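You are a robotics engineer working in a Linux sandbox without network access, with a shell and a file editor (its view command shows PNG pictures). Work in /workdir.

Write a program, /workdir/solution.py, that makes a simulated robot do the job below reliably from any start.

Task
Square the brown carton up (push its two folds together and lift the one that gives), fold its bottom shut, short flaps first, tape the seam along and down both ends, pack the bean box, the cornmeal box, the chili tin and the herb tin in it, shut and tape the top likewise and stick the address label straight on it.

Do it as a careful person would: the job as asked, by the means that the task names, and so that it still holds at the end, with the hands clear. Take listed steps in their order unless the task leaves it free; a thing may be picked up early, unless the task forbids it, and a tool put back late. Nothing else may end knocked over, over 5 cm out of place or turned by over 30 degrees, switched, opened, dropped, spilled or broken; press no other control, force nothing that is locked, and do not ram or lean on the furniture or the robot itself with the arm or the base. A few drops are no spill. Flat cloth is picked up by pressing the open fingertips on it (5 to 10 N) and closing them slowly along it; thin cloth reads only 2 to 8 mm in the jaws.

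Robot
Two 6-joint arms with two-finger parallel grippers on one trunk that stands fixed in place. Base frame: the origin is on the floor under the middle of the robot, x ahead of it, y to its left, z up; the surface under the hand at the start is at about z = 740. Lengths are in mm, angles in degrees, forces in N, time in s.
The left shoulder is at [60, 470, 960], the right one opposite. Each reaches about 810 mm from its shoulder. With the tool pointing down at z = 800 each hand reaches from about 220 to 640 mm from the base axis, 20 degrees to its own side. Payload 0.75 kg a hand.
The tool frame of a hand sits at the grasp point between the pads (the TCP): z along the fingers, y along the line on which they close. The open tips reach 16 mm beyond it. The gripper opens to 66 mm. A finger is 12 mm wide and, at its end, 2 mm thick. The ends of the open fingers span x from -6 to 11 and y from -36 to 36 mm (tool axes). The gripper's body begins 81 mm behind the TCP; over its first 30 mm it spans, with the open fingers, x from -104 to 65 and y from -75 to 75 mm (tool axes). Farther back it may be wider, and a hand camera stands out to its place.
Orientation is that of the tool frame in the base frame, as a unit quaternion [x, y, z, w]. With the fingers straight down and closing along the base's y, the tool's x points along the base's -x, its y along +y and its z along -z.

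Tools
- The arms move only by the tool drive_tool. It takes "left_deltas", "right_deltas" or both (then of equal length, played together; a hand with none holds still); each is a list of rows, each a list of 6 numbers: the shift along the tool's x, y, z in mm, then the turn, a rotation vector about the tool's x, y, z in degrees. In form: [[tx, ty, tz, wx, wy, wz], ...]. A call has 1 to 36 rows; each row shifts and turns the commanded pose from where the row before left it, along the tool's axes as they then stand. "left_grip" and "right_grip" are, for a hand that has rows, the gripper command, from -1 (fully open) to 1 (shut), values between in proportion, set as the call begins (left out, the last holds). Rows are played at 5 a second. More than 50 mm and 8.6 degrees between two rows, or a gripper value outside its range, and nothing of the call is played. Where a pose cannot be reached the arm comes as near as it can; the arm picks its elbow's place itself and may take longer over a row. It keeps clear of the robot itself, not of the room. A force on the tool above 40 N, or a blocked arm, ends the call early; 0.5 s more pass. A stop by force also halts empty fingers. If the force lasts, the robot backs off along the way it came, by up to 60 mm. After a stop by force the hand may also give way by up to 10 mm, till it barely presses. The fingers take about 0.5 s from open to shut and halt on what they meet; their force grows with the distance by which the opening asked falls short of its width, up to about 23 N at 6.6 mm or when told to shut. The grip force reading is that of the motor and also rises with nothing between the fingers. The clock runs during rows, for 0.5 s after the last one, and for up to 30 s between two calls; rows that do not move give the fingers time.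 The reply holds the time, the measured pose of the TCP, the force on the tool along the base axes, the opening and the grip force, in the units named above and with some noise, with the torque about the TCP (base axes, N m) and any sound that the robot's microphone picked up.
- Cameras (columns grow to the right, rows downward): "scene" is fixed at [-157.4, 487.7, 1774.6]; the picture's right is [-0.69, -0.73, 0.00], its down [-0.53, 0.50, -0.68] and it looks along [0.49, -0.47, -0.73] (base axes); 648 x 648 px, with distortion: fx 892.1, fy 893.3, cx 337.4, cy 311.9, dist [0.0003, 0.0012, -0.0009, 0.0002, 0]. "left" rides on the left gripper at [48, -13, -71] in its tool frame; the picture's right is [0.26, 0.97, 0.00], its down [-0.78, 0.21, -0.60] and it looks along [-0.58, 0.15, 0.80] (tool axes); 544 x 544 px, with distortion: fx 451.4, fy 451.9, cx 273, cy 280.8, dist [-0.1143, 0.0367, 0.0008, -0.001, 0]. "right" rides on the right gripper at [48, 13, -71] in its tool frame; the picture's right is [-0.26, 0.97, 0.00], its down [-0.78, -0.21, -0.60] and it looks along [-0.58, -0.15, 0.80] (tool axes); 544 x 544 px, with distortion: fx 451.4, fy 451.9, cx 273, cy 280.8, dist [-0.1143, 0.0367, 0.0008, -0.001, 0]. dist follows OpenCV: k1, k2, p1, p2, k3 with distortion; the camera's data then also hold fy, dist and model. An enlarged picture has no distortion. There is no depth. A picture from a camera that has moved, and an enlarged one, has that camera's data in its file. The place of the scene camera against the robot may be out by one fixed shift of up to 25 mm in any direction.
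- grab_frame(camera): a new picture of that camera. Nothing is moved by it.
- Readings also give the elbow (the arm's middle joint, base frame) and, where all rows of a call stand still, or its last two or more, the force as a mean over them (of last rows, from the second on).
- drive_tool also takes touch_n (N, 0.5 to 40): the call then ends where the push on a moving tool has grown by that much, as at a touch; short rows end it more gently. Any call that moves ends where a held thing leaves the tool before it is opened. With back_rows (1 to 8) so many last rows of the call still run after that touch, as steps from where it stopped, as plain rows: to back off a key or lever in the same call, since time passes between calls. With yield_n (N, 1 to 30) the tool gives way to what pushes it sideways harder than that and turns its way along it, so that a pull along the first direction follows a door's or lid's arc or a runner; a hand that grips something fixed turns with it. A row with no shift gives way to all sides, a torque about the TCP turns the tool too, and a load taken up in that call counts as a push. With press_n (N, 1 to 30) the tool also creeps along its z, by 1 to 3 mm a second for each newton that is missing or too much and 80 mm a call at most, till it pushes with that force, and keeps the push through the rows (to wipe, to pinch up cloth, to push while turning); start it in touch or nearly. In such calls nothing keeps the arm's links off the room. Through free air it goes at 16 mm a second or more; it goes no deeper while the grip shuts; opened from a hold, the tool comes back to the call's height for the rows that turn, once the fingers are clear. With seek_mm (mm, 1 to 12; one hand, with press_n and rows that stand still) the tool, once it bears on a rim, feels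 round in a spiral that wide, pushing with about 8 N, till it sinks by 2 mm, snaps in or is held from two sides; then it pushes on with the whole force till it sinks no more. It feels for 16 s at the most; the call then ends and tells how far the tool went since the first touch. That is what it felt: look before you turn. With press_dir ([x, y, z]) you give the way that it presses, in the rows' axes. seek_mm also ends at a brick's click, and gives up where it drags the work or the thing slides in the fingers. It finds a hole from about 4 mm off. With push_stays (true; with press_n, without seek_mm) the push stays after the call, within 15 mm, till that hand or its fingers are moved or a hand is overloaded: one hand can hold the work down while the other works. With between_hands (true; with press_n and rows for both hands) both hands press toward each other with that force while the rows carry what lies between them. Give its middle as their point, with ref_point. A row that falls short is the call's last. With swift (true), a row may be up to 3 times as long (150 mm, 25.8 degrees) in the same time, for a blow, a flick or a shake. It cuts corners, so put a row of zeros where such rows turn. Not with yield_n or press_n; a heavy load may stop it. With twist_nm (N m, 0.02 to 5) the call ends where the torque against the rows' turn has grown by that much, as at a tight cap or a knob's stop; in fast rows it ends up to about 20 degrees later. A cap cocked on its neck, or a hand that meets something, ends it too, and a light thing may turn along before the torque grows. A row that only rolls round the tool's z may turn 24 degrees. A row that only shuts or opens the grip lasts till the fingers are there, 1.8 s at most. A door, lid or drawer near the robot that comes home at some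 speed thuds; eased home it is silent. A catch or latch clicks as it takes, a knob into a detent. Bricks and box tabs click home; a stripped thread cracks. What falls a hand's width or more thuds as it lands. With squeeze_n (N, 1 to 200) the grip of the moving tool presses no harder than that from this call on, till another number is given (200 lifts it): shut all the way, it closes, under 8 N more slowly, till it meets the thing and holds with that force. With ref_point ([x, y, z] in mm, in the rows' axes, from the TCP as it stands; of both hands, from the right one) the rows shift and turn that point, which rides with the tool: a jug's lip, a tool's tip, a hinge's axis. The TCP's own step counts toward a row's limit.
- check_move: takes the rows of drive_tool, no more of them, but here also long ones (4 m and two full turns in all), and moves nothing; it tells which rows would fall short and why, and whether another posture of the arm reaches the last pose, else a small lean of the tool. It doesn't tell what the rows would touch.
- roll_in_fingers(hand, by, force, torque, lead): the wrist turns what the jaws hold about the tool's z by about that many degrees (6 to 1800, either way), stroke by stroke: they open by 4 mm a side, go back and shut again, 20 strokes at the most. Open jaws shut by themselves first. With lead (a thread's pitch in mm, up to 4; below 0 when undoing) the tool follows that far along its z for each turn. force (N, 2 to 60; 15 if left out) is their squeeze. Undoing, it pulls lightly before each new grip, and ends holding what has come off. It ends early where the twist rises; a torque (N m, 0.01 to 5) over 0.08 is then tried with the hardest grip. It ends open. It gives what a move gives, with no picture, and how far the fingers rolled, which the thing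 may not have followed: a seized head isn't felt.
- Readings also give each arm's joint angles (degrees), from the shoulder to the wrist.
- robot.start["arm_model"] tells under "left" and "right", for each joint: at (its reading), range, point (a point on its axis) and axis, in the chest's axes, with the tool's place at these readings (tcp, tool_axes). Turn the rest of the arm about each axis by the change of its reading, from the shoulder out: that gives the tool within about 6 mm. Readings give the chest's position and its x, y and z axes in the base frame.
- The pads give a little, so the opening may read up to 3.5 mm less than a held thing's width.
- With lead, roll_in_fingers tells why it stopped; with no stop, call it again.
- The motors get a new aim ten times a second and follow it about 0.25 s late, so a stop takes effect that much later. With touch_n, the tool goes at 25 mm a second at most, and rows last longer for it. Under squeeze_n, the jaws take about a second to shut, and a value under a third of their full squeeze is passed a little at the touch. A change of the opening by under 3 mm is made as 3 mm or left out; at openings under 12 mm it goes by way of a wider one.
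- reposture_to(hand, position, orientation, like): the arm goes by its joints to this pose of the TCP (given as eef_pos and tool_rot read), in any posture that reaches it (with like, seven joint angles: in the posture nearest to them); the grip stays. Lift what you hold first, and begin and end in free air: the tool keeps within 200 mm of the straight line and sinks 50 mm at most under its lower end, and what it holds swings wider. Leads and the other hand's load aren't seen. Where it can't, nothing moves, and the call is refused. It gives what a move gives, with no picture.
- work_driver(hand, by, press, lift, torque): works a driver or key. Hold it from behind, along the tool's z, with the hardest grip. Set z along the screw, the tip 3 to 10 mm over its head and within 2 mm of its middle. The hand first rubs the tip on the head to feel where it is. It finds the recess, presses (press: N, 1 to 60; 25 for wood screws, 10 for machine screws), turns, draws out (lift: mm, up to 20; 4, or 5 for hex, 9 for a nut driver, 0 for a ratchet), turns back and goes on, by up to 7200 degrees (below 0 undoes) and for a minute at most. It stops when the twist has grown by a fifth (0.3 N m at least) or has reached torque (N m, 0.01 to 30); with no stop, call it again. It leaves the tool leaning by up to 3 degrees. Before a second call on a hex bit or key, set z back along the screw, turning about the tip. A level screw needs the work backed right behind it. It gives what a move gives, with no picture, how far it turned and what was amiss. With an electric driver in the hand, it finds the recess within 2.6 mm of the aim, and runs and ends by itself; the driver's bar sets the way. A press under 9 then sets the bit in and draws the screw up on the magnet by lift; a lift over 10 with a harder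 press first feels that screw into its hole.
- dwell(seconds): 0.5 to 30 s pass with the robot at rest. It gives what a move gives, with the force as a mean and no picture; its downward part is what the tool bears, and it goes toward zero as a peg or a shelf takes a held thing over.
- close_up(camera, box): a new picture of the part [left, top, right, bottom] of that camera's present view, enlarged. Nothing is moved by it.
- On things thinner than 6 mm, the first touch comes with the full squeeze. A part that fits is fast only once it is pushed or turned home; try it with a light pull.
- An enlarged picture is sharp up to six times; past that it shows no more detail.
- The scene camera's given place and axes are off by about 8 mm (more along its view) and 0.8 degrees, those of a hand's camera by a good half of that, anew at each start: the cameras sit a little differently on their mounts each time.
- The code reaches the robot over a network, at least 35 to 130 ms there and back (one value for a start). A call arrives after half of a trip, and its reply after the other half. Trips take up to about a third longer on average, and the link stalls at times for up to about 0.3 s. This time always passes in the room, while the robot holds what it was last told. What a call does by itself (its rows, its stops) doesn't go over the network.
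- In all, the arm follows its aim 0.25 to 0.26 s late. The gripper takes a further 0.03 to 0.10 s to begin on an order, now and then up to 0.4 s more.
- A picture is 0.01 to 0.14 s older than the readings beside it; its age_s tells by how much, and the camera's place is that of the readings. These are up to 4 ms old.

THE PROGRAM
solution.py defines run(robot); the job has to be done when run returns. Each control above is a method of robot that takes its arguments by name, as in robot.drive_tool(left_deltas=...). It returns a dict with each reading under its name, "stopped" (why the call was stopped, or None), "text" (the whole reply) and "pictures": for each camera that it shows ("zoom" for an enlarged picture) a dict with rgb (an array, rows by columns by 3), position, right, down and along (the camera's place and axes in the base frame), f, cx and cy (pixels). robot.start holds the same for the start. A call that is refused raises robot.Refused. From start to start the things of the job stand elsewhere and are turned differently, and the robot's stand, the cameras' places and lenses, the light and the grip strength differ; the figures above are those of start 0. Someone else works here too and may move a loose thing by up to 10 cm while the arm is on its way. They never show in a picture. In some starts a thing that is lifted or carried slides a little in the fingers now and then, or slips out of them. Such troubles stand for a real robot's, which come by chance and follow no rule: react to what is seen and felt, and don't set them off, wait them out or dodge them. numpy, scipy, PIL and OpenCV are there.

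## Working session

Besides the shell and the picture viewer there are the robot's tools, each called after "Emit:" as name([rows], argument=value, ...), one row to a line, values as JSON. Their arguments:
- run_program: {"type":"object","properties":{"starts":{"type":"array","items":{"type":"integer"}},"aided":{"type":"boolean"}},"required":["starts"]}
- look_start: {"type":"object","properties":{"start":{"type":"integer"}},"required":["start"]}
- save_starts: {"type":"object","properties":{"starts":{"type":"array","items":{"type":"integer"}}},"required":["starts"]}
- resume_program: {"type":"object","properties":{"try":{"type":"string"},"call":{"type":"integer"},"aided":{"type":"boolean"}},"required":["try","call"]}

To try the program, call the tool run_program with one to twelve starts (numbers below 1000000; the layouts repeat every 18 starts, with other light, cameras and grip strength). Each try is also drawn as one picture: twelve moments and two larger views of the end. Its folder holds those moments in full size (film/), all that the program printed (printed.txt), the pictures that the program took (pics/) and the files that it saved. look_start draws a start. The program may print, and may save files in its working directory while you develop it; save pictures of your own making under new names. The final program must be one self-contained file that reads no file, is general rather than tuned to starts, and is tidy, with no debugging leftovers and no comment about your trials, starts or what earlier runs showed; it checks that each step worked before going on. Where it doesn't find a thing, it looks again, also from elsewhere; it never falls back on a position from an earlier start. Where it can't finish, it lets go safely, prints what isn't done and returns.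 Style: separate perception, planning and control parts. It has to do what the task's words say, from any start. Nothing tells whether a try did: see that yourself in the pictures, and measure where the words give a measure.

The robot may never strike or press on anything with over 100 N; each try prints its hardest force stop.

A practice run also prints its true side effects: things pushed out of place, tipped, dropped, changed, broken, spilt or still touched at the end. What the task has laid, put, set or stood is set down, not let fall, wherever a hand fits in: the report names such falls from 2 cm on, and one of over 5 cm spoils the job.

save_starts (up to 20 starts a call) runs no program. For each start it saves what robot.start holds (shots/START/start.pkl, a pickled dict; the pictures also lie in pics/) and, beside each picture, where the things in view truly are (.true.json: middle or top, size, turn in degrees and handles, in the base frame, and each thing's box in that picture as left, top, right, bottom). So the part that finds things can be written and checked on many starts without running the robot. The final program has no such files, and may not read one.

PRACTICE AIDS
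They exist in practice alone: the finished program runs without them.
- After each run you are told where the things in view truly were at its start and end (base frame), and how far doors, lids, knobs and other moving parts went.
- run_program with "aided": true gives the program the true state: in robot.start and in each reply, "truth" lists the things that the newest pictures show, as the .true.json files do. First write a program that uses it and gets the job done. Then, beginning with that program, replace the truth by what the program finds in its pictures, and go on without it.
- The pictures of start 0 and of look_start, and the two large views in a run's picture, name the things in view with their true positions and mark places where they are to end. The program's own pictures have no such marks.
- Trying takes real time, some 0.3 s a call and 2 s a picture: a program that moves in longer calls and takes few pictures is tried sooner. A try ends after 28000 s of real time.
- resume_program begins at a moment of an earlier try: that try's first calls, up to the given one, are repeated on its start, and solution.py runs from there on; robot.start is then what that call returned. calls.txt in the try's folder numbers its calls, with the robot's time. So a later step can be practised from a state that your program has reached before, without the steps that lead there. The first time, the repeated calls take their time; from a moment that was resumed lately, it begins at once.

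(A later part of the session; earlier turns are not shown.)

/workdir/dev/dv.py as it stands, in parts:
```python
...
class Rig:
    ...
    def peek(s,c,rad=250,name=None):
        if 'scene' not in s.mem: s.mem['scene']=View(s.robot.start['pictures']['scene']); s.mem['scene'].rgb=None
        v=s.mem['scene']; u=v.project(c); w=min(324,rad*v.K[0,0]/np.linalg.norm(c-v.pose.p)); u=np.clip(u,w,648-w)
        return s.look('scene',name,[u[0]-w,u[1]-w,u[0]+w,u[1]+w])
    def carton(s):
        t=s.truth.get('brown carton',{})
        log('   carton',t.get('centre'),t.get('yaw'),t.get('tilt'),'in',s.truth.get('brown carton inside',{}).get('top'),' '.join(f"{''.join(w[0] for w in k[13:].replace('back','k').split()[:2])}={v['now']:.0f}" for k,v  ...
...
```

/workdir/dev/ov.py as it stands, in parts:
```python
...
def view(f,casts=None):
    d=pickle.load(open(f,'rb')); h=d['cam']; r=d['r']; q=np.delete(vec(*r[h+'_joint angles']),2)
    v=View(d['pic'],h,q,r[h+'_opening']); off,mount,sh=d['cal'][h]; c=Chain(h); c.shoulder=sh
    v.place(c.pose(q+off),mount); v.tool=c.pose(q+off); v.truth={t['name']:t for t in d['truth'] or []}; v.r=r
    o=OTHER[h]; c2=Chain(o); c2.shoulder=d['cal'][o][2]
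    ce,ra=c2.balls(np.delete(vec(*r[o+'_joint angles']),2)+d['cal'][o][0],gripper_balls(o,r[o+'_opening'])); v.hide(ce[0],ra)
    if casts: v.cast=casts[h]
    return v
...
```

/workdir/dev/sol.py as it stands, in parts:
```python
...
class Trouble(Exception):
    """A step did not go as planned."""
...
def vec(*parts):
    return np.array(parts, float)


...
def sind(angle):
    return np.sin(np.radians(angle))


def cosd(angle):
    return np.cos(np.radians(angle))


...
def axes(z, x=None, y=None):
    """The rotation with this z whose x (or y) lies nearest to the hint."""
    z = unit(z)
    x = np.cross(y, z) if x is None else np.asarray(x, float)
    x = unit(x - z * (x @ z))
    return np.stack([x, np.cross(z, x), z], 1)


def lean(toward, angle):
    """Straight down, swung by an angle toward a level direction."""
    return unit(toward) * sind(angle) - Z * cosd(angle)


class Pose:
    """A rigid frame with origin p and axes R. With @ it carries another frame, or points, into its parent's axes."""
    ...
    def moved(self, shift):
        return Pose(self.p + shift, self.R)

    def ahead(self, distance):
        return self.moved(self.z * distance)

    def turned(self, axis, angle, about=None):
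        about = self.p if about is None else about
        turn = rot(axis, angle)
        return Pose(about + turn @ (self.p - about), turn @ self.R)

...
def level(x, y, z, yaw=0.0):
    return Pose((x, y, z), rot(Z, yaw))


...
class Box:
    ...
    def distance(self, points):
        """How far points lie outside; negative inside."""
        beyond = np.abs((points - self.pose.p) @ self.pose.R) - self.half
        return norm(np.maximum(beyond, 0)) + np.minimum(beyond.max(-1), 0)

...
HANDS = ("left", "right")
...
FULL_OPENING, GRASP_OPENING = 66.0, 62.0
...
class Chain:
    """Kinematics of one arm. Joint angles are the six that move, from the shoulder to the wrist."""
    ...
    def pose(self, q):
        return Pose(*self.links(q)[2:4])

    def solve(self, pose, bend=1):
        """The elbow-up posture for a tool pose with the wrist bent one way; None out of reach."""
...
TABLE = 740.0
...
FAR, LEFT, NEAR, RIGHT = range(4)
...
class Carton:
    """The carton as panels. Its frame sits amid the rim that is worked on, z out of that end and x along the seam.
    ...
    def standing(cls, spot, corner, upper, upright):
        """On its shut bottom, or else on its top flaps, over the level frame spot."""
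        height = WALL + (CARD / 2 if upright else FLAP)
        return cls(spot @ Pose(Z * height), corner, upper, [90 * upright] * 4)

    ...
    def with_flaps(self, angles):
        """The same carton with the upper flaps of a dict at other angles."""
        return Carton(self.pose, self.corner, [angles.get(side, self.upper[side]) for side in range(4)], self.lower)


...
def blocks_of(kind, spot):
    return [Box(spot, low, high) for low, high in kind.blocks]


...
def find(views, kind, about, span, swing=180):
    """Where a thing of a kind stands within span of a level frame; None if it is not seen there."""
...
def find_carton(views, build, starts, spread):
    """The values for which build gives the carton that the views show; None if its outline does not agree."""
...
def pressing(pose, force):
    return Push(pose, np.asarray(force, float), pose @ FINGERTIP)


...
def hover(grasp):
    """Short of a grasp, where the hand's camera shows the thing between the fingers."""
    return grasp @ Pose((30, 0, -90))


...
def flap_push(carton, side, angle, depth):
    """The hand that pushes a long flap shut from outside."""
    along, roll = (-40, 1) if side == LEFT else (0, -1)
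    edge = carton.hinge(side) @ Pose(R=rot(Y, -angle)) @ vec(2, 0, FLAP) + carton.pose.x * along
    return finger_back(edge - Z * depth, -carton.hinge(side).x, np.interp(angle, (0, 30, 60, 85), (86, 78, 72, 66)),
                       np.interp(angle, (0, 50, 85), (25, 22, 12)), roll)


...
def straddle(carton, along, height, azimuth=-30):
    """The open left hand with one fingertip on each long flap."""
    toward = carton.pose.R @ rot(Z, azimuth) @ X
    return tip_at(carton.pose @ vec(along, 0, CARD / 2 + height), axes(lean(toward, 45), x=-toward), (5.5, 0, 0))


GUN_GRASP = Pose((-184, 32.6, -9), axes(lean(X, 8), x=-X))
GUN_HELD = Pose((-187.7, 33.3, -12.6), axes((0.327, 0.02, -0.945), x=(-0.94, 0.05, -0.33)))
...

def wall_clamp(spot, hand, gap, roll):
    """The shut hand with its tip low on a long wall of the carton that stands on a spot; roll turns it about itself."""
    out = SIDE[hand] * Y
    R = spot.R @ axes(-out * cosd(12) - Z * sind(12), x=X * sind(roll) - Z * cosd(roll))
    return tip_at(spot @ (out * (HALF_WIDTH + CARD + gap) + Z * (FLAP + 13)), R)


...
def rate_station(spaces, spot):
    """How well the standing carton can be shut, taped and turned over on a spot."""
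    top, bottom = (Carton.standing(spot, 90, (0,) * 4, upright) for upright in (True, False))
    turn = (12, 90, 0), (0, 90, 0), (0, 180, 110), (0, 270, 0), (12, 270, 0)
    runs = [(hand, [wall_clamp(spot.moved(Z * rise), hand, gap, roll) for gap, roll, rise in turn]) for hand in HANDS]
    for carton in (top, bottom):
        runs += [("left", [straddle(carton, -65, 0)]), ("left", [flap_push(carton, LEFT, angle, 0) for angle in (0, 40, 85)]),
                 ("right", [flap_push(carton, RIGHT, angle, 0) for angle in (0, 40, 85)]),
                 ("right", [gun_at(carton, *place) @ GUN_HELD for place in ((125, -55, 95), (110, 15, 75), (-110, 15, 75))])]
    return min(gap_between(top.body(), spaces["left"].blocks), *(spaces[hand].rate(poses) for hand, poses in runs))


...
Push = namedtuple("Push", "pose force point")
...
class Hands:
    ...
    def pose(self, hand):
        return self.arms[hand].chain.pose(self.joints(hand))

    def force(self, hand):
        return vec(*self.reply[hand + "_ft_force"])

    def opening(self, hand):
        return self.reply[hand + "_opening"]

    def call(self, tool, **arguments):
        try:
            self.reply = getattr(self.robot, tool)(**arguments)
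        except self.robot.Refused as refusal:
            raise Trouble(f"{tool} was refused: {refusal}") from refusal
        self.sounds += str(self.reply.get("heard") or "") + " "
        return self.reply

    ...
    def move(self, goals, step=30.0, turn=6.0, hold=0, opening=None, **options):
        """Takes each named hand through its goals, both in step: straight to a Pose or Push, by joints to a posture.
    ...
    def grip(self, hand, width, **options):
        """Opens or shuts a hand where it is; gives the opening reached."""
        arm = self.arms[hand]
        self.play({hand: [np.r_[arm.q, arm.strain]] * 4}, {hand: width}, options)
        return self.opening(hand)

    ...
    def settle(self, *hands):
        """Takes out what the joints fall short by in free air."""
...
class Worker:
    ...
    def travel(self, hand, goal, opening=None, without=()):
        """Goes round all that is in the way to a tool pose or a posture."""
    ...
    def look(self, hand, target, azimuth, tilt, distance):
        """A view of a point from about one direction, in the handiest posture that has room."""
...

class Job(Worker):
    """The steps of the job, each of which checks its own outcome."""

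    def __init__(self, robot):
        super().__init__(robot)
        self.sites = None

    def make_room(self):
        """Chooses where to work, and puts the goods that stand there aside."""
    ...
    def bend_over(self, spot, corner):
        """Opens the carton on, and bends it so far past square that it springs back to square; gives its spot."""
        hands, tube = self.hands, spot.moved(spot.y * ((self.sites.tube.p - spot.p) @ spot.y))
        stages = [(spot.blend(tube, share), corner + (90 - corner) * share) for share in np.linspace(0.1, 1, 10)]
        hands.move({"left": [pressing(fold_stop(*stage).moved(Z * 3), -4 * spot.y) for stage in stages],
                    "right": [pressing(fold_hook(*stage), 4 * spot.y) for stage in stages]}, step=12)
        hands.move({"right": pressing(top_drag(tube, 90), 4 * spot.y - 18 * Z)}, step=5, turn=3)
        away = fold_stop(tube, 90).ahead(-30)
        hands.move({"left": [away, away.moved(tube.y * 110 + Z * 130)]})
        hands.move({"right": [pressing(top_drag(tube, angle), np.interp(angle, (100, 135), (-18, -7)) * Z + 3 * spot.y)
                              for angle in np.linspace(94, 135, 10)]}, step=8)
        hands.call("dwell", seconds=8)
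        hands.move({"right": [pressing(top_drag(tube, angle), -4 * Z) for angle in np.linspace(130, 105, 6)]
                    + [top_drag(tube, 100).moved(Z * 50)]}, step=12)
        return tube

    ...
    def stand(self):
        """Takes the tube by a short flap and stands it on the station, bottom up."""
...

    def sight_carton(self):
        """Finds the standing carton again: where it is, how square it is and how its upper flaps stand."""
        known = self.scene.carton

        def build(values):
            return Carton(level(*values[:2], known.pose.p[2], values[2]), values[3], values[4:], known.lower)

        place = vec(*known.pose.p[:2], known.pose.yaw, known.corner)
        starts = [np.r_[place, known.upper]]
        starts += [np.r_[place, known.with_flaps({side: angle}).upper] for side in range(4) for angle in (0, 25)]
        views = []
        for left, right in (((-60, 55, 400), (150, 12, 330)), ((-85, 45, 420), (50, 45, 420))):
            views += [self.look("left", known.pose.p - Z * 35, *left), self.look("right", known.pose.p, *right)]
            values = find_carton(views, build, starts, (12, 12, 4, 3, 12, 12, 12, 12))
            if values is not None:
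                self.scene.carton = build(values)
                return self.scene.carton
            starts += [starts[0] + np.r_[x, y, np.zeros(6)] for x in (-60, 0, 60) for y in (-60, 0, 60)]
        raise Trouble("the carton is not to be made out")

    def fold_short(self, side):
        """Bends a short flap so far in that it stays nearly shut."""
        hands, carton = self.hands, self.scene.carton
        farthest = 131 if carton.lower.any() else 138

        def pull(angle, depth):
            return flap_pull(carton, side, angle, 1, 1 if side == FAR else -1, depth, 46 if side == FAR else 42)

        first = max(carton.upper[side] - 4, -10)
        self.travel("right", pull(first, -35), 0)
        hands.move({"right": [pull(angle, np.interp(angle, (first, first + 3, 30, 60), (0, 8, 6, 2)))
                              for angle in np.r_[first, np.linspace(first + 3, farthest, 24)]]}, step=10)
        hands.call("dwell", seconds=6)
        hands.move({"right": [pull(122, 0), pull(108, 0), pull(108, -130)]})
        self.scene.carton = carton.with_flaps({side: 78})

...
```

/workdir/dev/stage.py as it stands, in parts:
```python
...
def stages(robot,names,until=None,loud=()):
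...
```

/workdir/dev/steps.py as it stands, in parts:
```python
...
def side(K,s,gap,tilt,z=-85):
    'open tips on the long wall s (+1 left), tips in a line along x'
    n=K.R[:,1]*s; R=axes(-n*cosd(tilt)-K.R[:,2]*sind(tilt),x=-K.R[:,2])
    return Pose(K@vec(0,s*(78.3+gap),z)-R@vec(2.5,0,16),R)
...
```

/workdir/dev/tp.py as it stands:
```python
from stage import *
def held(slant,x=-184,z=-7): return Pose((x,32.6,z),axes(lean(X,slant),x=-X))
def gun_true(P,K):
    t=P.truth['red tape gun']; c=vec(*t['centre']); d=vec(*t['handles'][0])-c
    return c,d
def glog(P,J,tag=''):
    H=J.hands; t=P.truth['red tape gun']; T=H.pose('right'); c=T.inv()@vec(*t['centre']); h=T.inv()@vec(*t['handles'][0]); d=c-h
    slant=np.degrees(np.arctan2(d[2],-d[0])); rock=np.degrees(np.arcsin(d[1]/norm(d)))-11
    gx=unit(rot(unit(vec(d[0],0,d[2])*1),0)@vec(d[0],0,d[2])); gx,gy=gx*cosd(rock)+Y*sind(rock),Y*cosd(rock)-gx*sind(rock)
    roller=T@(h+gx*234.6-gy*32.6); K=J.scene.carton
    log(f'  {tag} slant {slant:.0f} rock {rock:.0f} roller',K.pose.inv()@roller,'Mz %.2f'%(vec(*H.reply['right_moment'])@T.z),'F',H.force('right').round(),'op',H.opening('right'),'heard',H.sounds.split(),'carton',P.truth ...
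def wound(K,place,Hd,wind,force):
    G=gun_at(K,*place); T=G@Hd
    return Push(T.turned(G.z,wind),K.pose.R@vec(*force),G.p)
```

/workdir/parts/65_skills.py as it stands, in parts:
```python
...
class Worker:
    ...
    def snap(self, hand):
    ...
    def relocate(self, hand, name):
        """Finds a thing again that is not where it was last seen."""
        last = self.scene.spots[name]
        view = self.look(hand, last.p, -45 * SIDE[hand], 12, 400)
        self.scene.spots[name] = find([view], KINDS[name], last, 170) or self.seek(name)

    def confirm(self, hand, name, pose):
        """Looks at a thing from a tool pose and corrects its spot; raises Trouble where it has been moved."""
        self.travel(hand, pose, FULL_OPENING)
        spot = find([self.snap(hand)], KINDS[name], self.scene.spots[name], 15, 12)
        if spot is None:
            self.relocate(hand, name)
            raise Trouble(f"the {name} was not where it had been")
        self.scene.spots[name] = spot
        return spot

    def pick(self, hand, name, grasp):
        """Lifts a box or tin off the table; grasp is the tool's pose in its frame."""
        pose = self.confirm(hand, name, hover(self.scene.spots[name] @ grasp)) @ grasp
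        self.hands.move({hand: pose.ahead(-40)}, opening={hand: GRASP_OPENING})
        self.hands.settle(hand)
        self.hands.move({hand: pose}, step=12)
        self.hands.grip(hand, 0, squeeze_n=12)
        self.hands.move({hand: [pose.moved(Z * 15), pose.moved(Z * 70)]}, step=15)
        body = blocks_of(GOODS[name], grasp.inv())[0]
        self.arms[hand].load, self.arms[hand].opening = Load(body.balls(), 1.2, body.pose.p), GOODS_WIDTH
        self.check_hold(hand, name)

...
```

```bash
cd /workdir && N=1 ./last 3 480 v001*.jpg v002*.jpg v007*.jpg; cut -c1-200 runs/056_start11/log.txt | head -30
```

```text
/workdir/runs/078_start9

#165 l [ 330. -116.  934.] e [  5.  -18.2  62.3] [-6. -5. -2.] F [-2.  3. 25.] M [-0.54, 0.01, -0.25] op 66.1 q [ 76  46  53 -44  59  71]
(130, -4, -52, 90, 0, (0, 0)) None F [ 0.7  0.4 -3. ] [-0.07, 0.08, -0.02] roller [130.   -3.5 -57.8]
   TRUE roller [127.5  18.8 -62.1] theta 92 yaw -22 tilt 90 carton [ 387. -108.]
(123, -4, -52, 90, 0, (-4, 0)) None F [10.2  2.7 -4.9] [-0.01, -0.68, -0.04] roller [124.4  -5.5 -69.3]
   TRUE roller [127.  -17.5 -76. ] theta 90 yaw 16 tilt 90 carton [ 387. -108.]
(123, -4, -52, 90, 0, (-7, 0)) None F [10.3  2.2 -5.1] [0.08, -0.99, -0.03] roller [121.1  -4.3 -69.2]
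   TRUE roller [124.1  -8.3 -76.2] theta 90 yaw 7 tilt 90 carton [ 387. -108.]
(123, -4, -30, 90, 0, (-7, 0)) None F [ 7.8  1.1 -7.3] [0.23, -0.85, -0.08] roller [120.   -0.9 -48.6]
   TRUE roller [125.3  -7.6 -56.6] theta 89 yaw 10 tilt 90 carton [ 387. -108.]
    {'heard': 'rip'}
(123, -4, 0, 90, 0, (-7, 0)) rip F [-1.1 -2.3 -7.1] [0.21, -0.7, 0.0] roller [119.3  -0.4 -13.4]
   TRUE roller [125.4  -2.3 -21.8] theta 89 yaw 5 tilt 90 carton [ 387. -108.]
(123, -4, 20, 90, 0, (0, 0)) None F [-9.1 -3.1 -7.3] [0.11, 0.04, -0.01] roller [123.1  -4.6  14.9]
   TRUE roller [128.3  -9.9   6.7] theta 89 yaw 8 tilt 90 carton [ 387. -108.]
(110, -4, 22, 88, 0, (0, 0)) None F [12.6  3.8 -0.4] [0.02, -0.41, 0.04] roller [118.4  -9.7  11. ]
   TRUE roller [121.5  -8.7   4.3] theta 87 yaw 0 tilt 90 carton [ 387. -108.]
    {'heard': 'rip'}
(106, -4, 19, 86, 0, (0, -7)) rip F [13.6  4.5 -2.7] [0.27, -0.8, 0.07] roller [119.  -17.6 -11.3]
   TRUE roller [126.2  -6.6 -18.5] theta 84 yaw -11 tilt 88 carton [ 387. -108.]
    {'heard': 'rip'}
(20, -5, 17, 72, 0, (0, -7)) rip F [4.5 2.  2.8] [0.05, -0.34, 0.05] roller [23.5 -7.6  8.8]
   TRUE roller [64.  -5.1 14. ] theta 59 yaw 1 tilt 88 carton [ 387. -108.]
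#184 l [362.  13. 988.] e [ 1.5 -0.  -6.1] [ 2. -0.  0.] F [ 2. -6.  0.] M [0.03, -0.02, 0.01] op 66.1 q [ 68  20  88 -46  49  71]
    {'heard': 'rip, rip, rip, rip'}
(-50, -7, 13, 50, 2, (0, -7)) rip, rip, rip, rip F [2.6 1.6 0.7] [0.08, -0.23, 0.0] roller [-49.4 -10.2   2.2]
   TRUE roller [-29.9   0.3  14.2] theta 43 yaw 4 tilt 88 carton [ 387. -110.]
    {'heard': 'rip, rip'}
(-104, -8, 8, 30, 4, (0, -7)) rip, rip F [ 2.1  1.6 -0.3] [0.1, -0.16, 0.01] roller [-103.6  -11.9   -3.5]
   TRUE roller [-95.8   7.   12. ] theta 26 yaw 8 tilt 89 carton [ 387. -110.]
#189 l [ 405. -104.  942.] e [ 1.4 -0.5 -4. ] [ 1. -0. -0.] F [ 1. -1.  2.] M [0.08, 0.02, -0.02] op 66.1 q [ 61  40  62 -14  34  18]
```

View /workdir/pics/a.jpg

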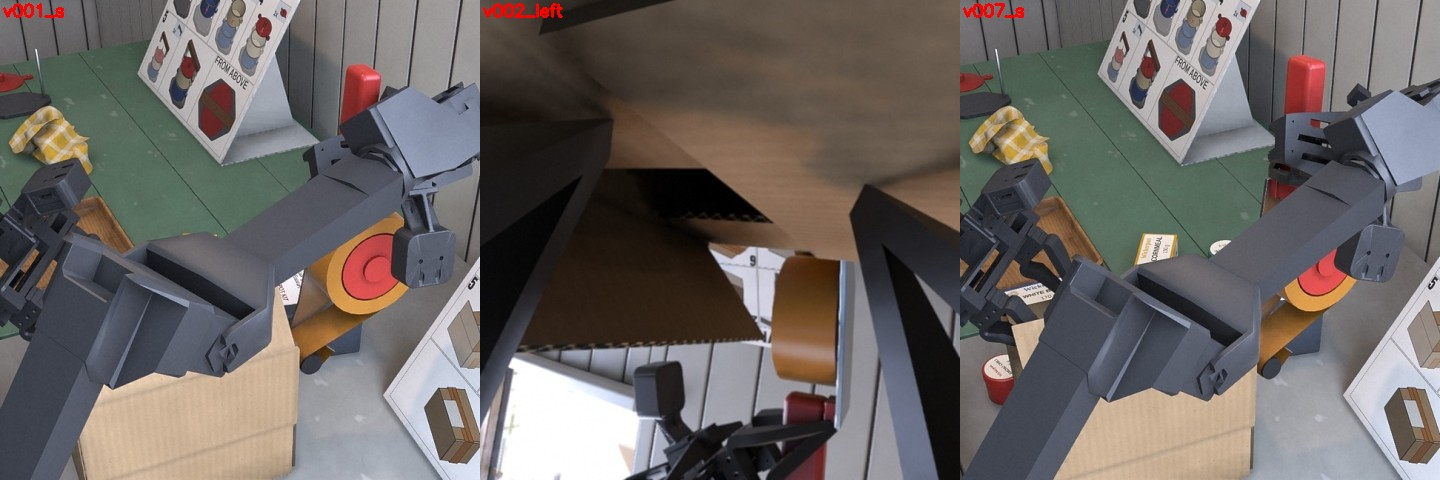

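```bash
cd /workdir
./py - <<'EOF'
p='/workdir/parts/70_job.py'; s=open(p).read()
a=s.index('    def sight_carton'); b=s.index('    def fold_short(')
s=s[:a]+'''    def sight_carton(self, hands=HANDS):
        """Finds the standing carton again: where it is, how square it is and how its upper flaps stand."""
        known = self.scene.carton

        def build(values):
            return Carton(level(*values[:2], known.pose.p[2], values[2]), values[3], values[4:], known.lower)

        place = vec(*known.pose.p[:2], known.pose.yaw, known.corner)
        starts = [np.r_[place, known.upper]]
        starts += [np.r_[place, known.with_flaps({side: angle}).upper] for side in range(4) for angle in (0, 45)]
        views = []
        for hand, *viewpoint in (entry for entry in VIEWPOINTS if entry[0] in hands):
            views.append(self.look(hand, known.pose.p - Z * 25, *viewpoint))
            if len(views) == 3:
                starts += [starts[0] + np.r_[x, y, np.zeros(6)] for x in (-60, 0, 60) for y in (-60, 0, 60)]
            values = find_carton(views, build, starts, (12, 12, 4, 3, 12, 12, 12, 12)) if len(views) > 1 else None
            if values is not None:
                self.scene.carton = build(values)
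                return self.scene.carton
        raise Trouble("the carton is not to be made out")

'''+s[b:]
a=s.index('        hands.call("dwell", seconds=8)\n        hands.move({hand: push(side')
s=s[:a]+'''        hands.call("dwell", seconds=3)
        hands.move({"left": push(LEFT, 70, 45, -5) + [flap_push(carton, LEFT, 45, -70).moved(carton.pose.y * 50)]})
        self.scene.carton = carton.with_flaps({LEFT: 60, RIGHT: 76, FAR: 88, NEAR: 88})
        self.hold_down(self.sight_carton(["left"]), -55)
        hands.move({"right": [flap_push(carton, RIGHT, 88, -35), flap_push(carton, RIGHT, 88, -70).moved(-carton.pose.y * 70)]})
        self.scene.carton = self.scene.carton.with_flaps(dict.fromkeys(range(4), 90))
        self.sight_carton(["right"])

    def hold_down(self, carton, along, azimuth=-30):
        """The left hand presses both long flaps shut, and the carton onto the table."""
        self.travel("left", straddle(carton, along, 75, azimuth).moved(carton.pose.y * 6), FULL_OPENING)
        self.hands.move({"left": [straddle(carton, along, 8, azimuth), pressing(straddle(carton, along, 0, azimuth), -22 * Z)]}, step=10)
'''
s=s.replace('''class Job(Worker):''','''# From where the standing carton is looked at, in this order: hand, azimuth, tilt and distance.
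VIEWPOINTS = [("left", -60, 55, 400), ("right", 150, 12, 350), ("right", 75, 66, 380), ("left", -80, 30, 380),
              ("right", 40, 45, 420), ("left", -35, 45, 420)]


class Job(Worker):''')
open(p,'w').write(s)
p='/workdir/parts/55_moves.py'; s=open(p).read()
s=s.replace("else (0, -1)","else (25, -1)")
a=s.index('GUN_GRASP ='); b=s.index('def wall_clamp')
s=s[:a]+'''# The tool in the gun's frame: as it takes the handle, and once the lifted gun has swung down as far as the hand lets it.
GUN_GRASP = Pose((-184, 32.6, -9), axes(lean(X, 24), x=-X))
GUN_HELD = Pose((-184, 32.6, -7), axes(lean(X, 35), x=-X))
GUN_WEIGHT, GUN_CENTRE, ROLLER = 4.4, vec(-120, 45, 0), 12.0


def gun_at(carton, along, height, pitch, force=(0, 0)):
    """The hand that holds the roller on the seam's line, the handle raised by pitch from the near end's side.

    force is the roller's push along the seam and upward. The gun rocks in the fingers under it, so the hand turns on by as much.
    """
    gun = carton.pose @ Pose((along, 0, height), axes(-Y, x=X * cosd(pitch) - Z * sind(pitch)))
    hand, push = gun @ GUN_HELD, carton.pose.R @ vec(force[0], 0, force[1])
    torque = (np.cross(gun.p - hand.p, push) + np.cross(gun @ GUN_CENTRE - hand.p, GUN_WEIGHT * Z)) @ gun.z / 1000
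    return Push(hand.turned(gun.z, np.sign(torque) * np.interp(abs(torque), (0, 0.7, 1.6), (0, 3, 15))), push, gun.p)


'''+s[b:]
open(p,'w').write(s)
p='/workdir/parts/57_choices.py'; s=open(p).read()
s=s.replace("[gun_at(carton, *place) @ GUN_HELD for place in ((125, -55, 95), (110, 15, 75), (-110, 15, 75))]","[gun_at(carton, *place).pose for place in ((125, -55, 88), (110, 15, 60), (-110, 15, 70))]")
open(p,'w').write(s)
EOF
./build; cat > /tmp/k.py <<'EOF'
from sol import *
np.set_printoptions(precision=0,suppress=True,linewidth=200)
R=Chain('right')
for up in (0,1):
  K=Carton.standing(level(380+10*up,-110,TABLE,-5),90,(0,0,0,0),up)
  for pl in ((150,-56,88),(125.5,-56,88,(-6.5,0)),(125.5,0,86,(-6.5,0)),(135,38,80),(105,38,60),(105,14,55,(0,-11)),(0,14,55,(0,-11)),(-60,14,55,(0,-11)),(-105,14,55,(0,-11)),(-105,14,70,(0,-11)),(-105,14,40,(0,-11)),(-105,14,25,(0,-11)),(-145,0,23),(-125.5,-10,23,(7,0)),(-125.5,-55,23,(7,0))):
        T=gun_at(K,*pl).pose; print(up,pl,R.solve(T,1),R.solve(T,-1)[3:] if R.solve(T) is not None else '')
EOF
./py /tmp/k.py
```

```text
0 (150, -56, 88) [ 22.  33.  60.  53.  65. 101.] [-127.  -65.  -79.]
0 (125.5, -56, 88, (-6.5, 0)) [ 22.  32.  63.  55.  69. 107.] [-125.  -69.  -73.]
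0 (125.5, 0, 86, (-6.5, 0)) [ 22.  29.  56.  51.  73. 114.] [-129.  -73.  -66.]
0 (135, 38, 80) [ 25.  21.  62.  47.  65. 106.] [-133.  -65.  -74.]
0 (105, 38, 60) [35. -1. 97. 47. 37. 88.] [-133.  -37.  -92.]
0 (105, 14, 55, (0, -11)) [ 37.  -2. 105.  53.  30.  80.] [-127.  -30. -100.]
0 (0, 14, 55, (0, -11)) [ 52. -15. 118.  34.  20. 104.] [-146.  -20.  -76.]
0 (-60, 14, 55, (0, -11)) [ 64. -20. 123.   1.  16. 141.] [-179.  -16.  -39.]
0 (-105, 14, 55, (0, -11)) [ 75. -23. 125. -27.  19. 173.] [153. -19.  -7.]
0 (-105, 14, 70, (0, -11)) [ 59. -19. 117.  24.  28. 128.] [-156.  -28.  -52.]
0 (-105, 14, 40, (0, -11)) [  89.  -21.  131.  -74.   27. -143.] [106. -27.  37.]
0 (-105, 14, 25, (0, -11)) [ 100.  -15.  136.  -95.   41. -123.] [ 85. -41.  57.]
0 (-145, 0, 23) [ 113.   -4.  137. -101.   60. -120.] [ 79. -60.  60.]
0 (-125.5, -10, 23, (7, 0)) [ 110.   -2.  139. -108.   62. -117.] [ 72. -62.  63.]
0 (-125.5, -55, 23, (7, 0)) [ 110.    7.  142. -113.   66. -106.] [ 67. -66.  74.]
1 (150, -56, 88) [21. 38. 66. 57. 59. 91.] [-123.  -59.  -89.]
1 (125.5, -56, 88, (-6.5, 0)) [21. 37. 68. 58. 64. 98.] [-122.  -64.  -82.]
1 (125.5, 0, 86, (-6.5, 0)) [ 22.  32.  65.  55.  66. 103.] [-125.  -66.  -77.]
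1 (135, 38, 80) [24. 23. 73. 52. 57. 94.] [-128.  -57.  -86.]
1 (105, 38, 60) [ 34.   4. 106.  64.  30.  67.] [-116.  -30. -113.]
1 (105, 14, 55, (0, -11)) [ 36.   4. 112.  77.  25.  52.] [-103.  -25. -128.]
1 (0, 14, 55, (0, -11)) [ 51.  -8. 127.  83.  12.  53.] [ -97.  -12. -127.]
1 (-60, 14, 55, (0, -11)) [ 62. -14. 132.  71.   2.  70.] [-109.   -2. -110.]
1 (-105, 14, 55, (0, -11)) [  72.  -17.  135.  -80.    7. -134.] [100.  -7.  46.]
1 (-105, 14, 70, (0, -11)) [ 57. -14. 127.  50.  17. 100.] [-130.  -17.  -80.]
1 (-105, 14, 40, (0, -11)) [  86.  -13.  140. -110.   25. -104.] [ 70. -25.  76.]
1 (-105, 14, 25, (0, -11)) [  98.   -3.  143. -116.   44.  -96.] [ 64. -44.  84.]
1 (-145, 0, 23) [ 111.    9.  141. -112.   64. -100.] [ 68. -64.  80.]
1 (-125.5, -10, 23, (7, 0)) [ 107.   13.  143. -118.   68.  -99.] [ 62. -68.  81.]
1 (-125.5, -55, 23, (7, 0)) [ 107.   23.  142. -121.   73.  -89.] [ 59. -73.  91.]
```

```bash
cd /workdir && cat >> parts/70_job.py <<'EOF'

    def take_gun(self):
        hands, spot = self.hands, self.scene.spots["tape gun"]
        spot = self.verify(self.look("right", spot @ vec(-160, 40, 40), spot.yaw, 20, 340), "tape gun")
        pose = spot.moved(Z * GUN_HEIGHT) @ GUN_GRASP
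        self.travel("right", pose.ahead(-90), 48)
        hands.settle("right")
        hands.move({"right": pose}, step=15)
        hands.grip("right", 0, squeeze_n=200)
        balls = np.vstack([block.balls() for block in blocks_of(GUN, GUN_HELD.inv() @ Pose(-Z * GUN_HEIGHT))])
        self.arms["right"].load = Load(balls, GUN_WEIGHT, GUN_HELD.inv() @ GUN_CENTRE)
        hands.move({"right": pose.moved(Z * 120)}, step=15, hold=4)
        self.arms["right"].opening, self.gun_home = hands.opening("right"), self.scene.spots.pop("tape gun")
EOF
./py - <<'EOF'
p='/workdir/parts/65_skills.py'; s=open(p).read()
a=s.index('    def confirm('); b=s.index('    def pick(')
s=s[:a]+'''    def verify(self, view, name):
        """Corrects a thing's spot from a near view; raises Trouble where it has been moved."""
        spot = find([view], KINDS[name], self.scene.spots[name], 15, 12)
        if spot is None:
            self.relocate(view.hand, name)
            raise Trouble(f"the {name} was not where it had been")
        self.scene.spots[name] = spot
        return spot

'''+s[b:]
s=s.replace('''        pose = self.confirm(hand, name, hover(self.scene.spots[name] @ grasp)) @ grasp
''','''        self.travel(hand, hover(self.scene.spots[name] @ grasp), FULL_OPENING)
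        pose = self.verify(self.snap(hand), name) @ grasp
''')
open(p,'w').write(s)
EOF
./build; cat > dev/exp.py <<'EOF'
from tp import *
def tape(P,J):
    H=J.hands; K=J.scene.carton; H.sounds=''
    def go(*pl,step=5):
        H.move({'right':[gun_at(K,*p) for p in pl]},step=step,turn=2,hold=1); P.peek(K.pose.p+Z*60+X*pl[-1][0]*.7,260); glog(P,J,str(pl[-1]))
    J.travel('right',gun_at(K,160,-56,88).pose); H.settle('right')
    go((140,-56,88)); go((125.5,-56,88,(-6.5,0)))
    for z in(-42,-28,-14,-2): go((125.5,z,87,(-6.5,0)))
    go((134,0,86),(134,36,80),(106,36,58),step=10); go((106,14,55,(0,-11)))
    for x in(90,70,30): go((x,14,np.interp(x,(-105,105),(70,55)),(0,-11)))
    H.move({'left':[straddle(K,-55,30),straddle(K,-55,70).moved(K.pose.y*150)]})
    for x in(-40,-85,-106): go((x,14,np.interp(x,(-105,105),(70,55)),(0,-11)))
    go((-106,40,70),step=10); P.carton()
NAMES=['fold_longs','take_gun','tape','end']
Job.tape=lambda J: tape(J.hands.robot,J)
def run(robot):
    P,J=stages(robot,NAMES,'end',())
EOF
```

```text
(no output)
```

Emit:
resume_program(try="076_start9", call=200, aided=true)

```text
start 9: the program ran to its end; ended at 534 s after 70 calls; force stops 0; side effects: parcel gun is still touched; picture: runs/079_start9/film.png
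truly, at the start (base frame, mm): brown carton middle [389.0, -235.0, 742.0], turned -118.0 degrees; bean box middle [282.0, -37.0, 760.0], turned -14.0 degrees; brown carton inside top [350.0, -214.0, 818.0], turned -118.0 degrees; cornmeal box middle [427.0, -15.0, 760.0], turned 56.0 degrees; chili tin middle [262.0, 57.0, 760.0], turned 108.0 degrees; herb tin middle [442.0, 104.0, 760.0], turned -178.0 degrees; address label middle [570.0, 36.0, 815.0], turned -102.0 degrees; brown carton left bottom flap middle [331.0, -164.0, 748.0], turned to 0.0 degrees (shut 90.0, open 0.0); brown carton front bottom flap middle [311.0, -193.0, 742.0], turned to 0.0 degrees (shut 90.0, open 0.0); brown carton left wall middle [406.0, -204.0, 748.0], turned to 2.0 degrees (shut 90.0, open 0.0); brown carton back bottom flap middle [240.0, -325.0, 751.0], turned to 0.0 degrees (shut 90.0, open 0.0); brown carton back wall middle [318.0, -367.0, 751.0], turned to 178.0 degrees (shut 90.0, open 0.0); brown carton right bottom flap middle [227.0, -358.0, 744.0], turned to -0.0 degrees (shut 90.0, open 0.0); brown carton left top flap middle [481.0, -244.0, 748.0], turned to 0.0 degrees (shut 90.0, open 0.0); brown carton front top flap middle [468.0, -277.0, 742.0], turned to 0.0 degrees (shut 90.0, open 0.0); brown carton right wall middle [302.0, -398.0, 744.0], turned to 2.0 degrees (shut 90.0, open 0.0)
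truly, at the end (base frame, mm): brown carton middle [381.0, -23.0, 866.0], turned 174.0 degrees; bean box middle [338.0, 183.0, 760.0], turned 0.0 degrees; brown carton inside top [374.0, -99.0, 911.0], turned 174.0 degrees; cornmeal box middle [515.0, 203.0, 760.0], turned 60.0 degrees; chili tin middle [262.0, 57.0, 760.0], turned 108.0 degrees; herb tin middle [609.0, 172.0, 760.0], turned -178.0 degrees; address label middle [570.0, 36.0, 815.0], turned -102.0 degrees; red tape gun middle [268.0, -93.0, 1099.0], turned -7.0 degrees; brown carton front bottom flap middle [377.0, -61.0, 917.0], turned to 90.3 degrees (shut 90.0, open 0.0); brown carton right bottom flap middle [297.0, -93.0, 913.0], turned to 90.0 degrees (shut 90.0, open 0.0); brown carton right wall middle [259.0, -88.0, 866.0], turned to 87.6 degrees (shut 90.0, open 0.0); brown carton back bottom flap middle [364.0, -137.0, 917.0], turned to 90.3 degrees (shut 90.0, open 0.0); brown carton left bottom flap middle [444.0, -105.0, 913.0], turned to 90.0 degrees (shut 90.0, open 0.0); brown carton front top flap middle [381.0, -23.0, 778.0], turned to 1.2 degrees (shut 90.0, open 0.0); brown carton left wall middle [482.0, -110.0, 866.0], turned to 87.6 degrees (shut 90.0, open 0.0); brown carton back wall middle [360.0, -175.0, 866.0], turned to 92.4 degrees (shut 90.0, open 0.0)
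truly, parts that move: brown carton left bottom flap turns from 90 (shut) to 0 (open) degrees: 0 at the start, 0 to 135.4 on the way, 90 at the end; brown carton front bottom flap turns from 90 (shut) to 0 (open) degrees: 0 at the start, 0 to 90.3 on the way, 90.3 at the end; brown carton left wall turns from 90 (shut) to 0 (open) degrees: 2 at the start, 2 to 135 on the way, 87.6 at the end; brown carton back bottom flap turns from 90 (shut) to 0 (open) degrees: 0 at the start, -1.4 to 90.3 on the way, 90.3 at the end; brown carton back wall turns from 90 (shut) to 0 (open) degrees: 178 at the start, 45 to 178 on the way, 92.4 at the end; brown carton right bottom flap turns from 90 (shut) to 0 (open) degrees: -0 at the start, -3.5 to 139.4 on the way, 90 at the end; brown carton left top flap turns from 90 (shut) to 0 (open) degrees: 0 at the start, 0 to 0 on the way, 0 at the end; brown carton front top flap turns from 90 (shut) to 0 (open) degrees: 0 at the start, -1 to 7.8 on the way, 1.2 at the end
```

```bash
cd /workdir && N=50 W=200 ./last 6 250
```

```text
/workdir/runs/079_start9
resumed (np.float64(0.0), '/workdir/runs/076_start9/ck_0200_fold_longs.pkl')
   fit [372.4 -99.1  -5.6  89.1  88.   79.3  87.8  82.8] +- [ 0.9  0.6  0.5  0.7 12.   2.8 12.   2.8] 0.87
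   fit [372.1 -99.   -5.8  87.5  90.3  93.2  89.2  91.9] +- [ 0.5  0.5  0.5  0.6 11.8  3.1 11.4  3.7] 0.84
   carton [381.0, -24.0, 866.0] 174.0 90 in [374.0, -101.0, 911.0] kb=90 kt=1 kw=92 fb=90 ft=-0 lb=90 lt=0 lw=88 rb=90 rt=0 rw=88
   est [372.1 -99.  916.5] yaw -5.8 corner 87.5 [90.3 93.2 89.2 91.9]
== CK 224 before take_gun t=468.9
   carton [381.0, -24.0, 866.0] 174.0 90 in [374.0, -101.0, 911.0] kb=90 kt=1 kw=92 fb=90 ft=-0 lb=90 lt=0 lw=88 rb=90 rt=0 rw=88
   est [372.1 -99.  916.5] yaw -5.8 corner 87.5 [90.3 93.2 89.2 91.9]
== CK 234 before tape t=487.5
  (140, -56, 88) slant 37 rock -1 roller [132.4   1.1 -63.3] Mz 0.06 F [ 8.  4. -4.] op 21.8 heard [] carton [374.0, -101.0]
  (125.5, -56, 88, (-6.5, 0)) slant 37 rock 9 roller [124.1   5.8 -58.3] Mz -0.98 F [ 2. -2. -5.] op 23.9 heard [] carton [373.0, -101.0]
  (125.5, -42, 87, (-6.5, 0)) slant 36 rock 10 roller [123.8  -0.7 -54.5] Mz -0.91 F [ 6. -0. -8.] op 23.9 heard [] carton [373.0, -101.0]
  (125.5, -28, 87, (-6.5, 0)) slant 35 rock 10 roller [122.9  -2.  -39.5] Mz -0.80 F [ 6. -0. -7.] op 23.9 heard ['rip'] carton [373.0, -101.0]
  (125.5, -14, 87, (-6.5, 0)) slant 34 rock 10 roller [124.3  -2.5 -25.7] Mz -0.82 F [ 5. -1. -8.] op 23.9 heard ['rip'] carton [373.0, -101.0]
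  (125.5, -2, 87, (-6.5, 0)) slant 35 rock 10 roller [124.1  -0.2 -13.7] Mz -0.78 F [ 2. -3. -7.] op 23.9 heard ['rip'] carton [373.0, -101.0]
  (106, 36, 58) slant 38 rock 2 roller [113.8   5.6  30.7] Mz 0.21 F [ 5.  5. -3.] op 21.8 heard [] carton [373.0, -101.0]
  (106, 14, 55, (0, -11)) slant 39 rock 5 roller [119.9  -1.4   2.3] Mz -0.64 F [5. 1. 1.] op 22.5 heard ['rip'] carton [373.0, -101.0]
  (90, 14, np.float64(56.07142857142857), (0, -11)) slant 40 rock 8 roller [122.9 -10.5  -8.8] Mz -0.79 F [12.  2. -3.] op 23.2 heard ['rip'] carton [373.0, -101.0]
  (70, 14, np.float64(57.5), (0, -11)) slant 38 rock 11 roller [120.9 -21.2  -4.9] Mz -1.01 F [13.  1. -5.] op 24.5 heard [] carton [373.0, -101.0]
  (30, 14, np.float64(60.35714285714286), (0, -11)) slant 37 rock 12 roller [66.8 -3.1 13.1] Mz -0.57 F [4. 2. 4.] op 25.1 heard ['rip'] carton [373.0, -101.0]
  (-40, 14, np.float64(65.35714285714286), (0, -11)) slant 37 rock 11 roller [-4.5 -1.9 13.5] Mz -0.53 F [4. 2. 4.] op 24.5 heard [] carton [374.0, -99.0]
  (-85, 14, np.float64(68.57142857142857), (0, -11)) slant 37 rock 11 roller [-45.3  -1.7  13.9] Mz -0.50 F [3. 2. 4.] op 24.5 heard ['snap'] carton [374.0, -99.0]
  (-106, 14, np.float64(70.0), (0, -11)) slant 37 rock 12 roller [-63.6  -0.8  14.5] Mz -0.48 F [3. 2. 5.] op 24.5 heard [] carton [374.0, -99.0]
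  (-106, 40, 70) slant 36 rock 1 roller [-99.4  -2.9  32.4] Mz 0.15 F [ 1. -0. -6.] op 21.7 heard [] carton [374.0, -99.0]
   carton [381.0, -23.0, 866.0] 174.0 90 in [374.0, -99.0, 911.0] kb=90 kt=1 kw=92 fb=90 ft=1 lb=90 lt=0 lw=88 rb=90 rt=0 rw=88
   carton [381.0, -23.0, 866.0] 174.0 90 in [374.0, -99.0, 911.0] kb=90 kt=1 kw=92 fb=90 ft=1 lb=90 lt=0 lw=88 rb=90 rt=0 rw=88
   est [372.1 -99.  916.5] yaw -5.8 corner 87.5 [90.3 93.2 89.2 91.9]
== CK 270 before end t=533.6
```

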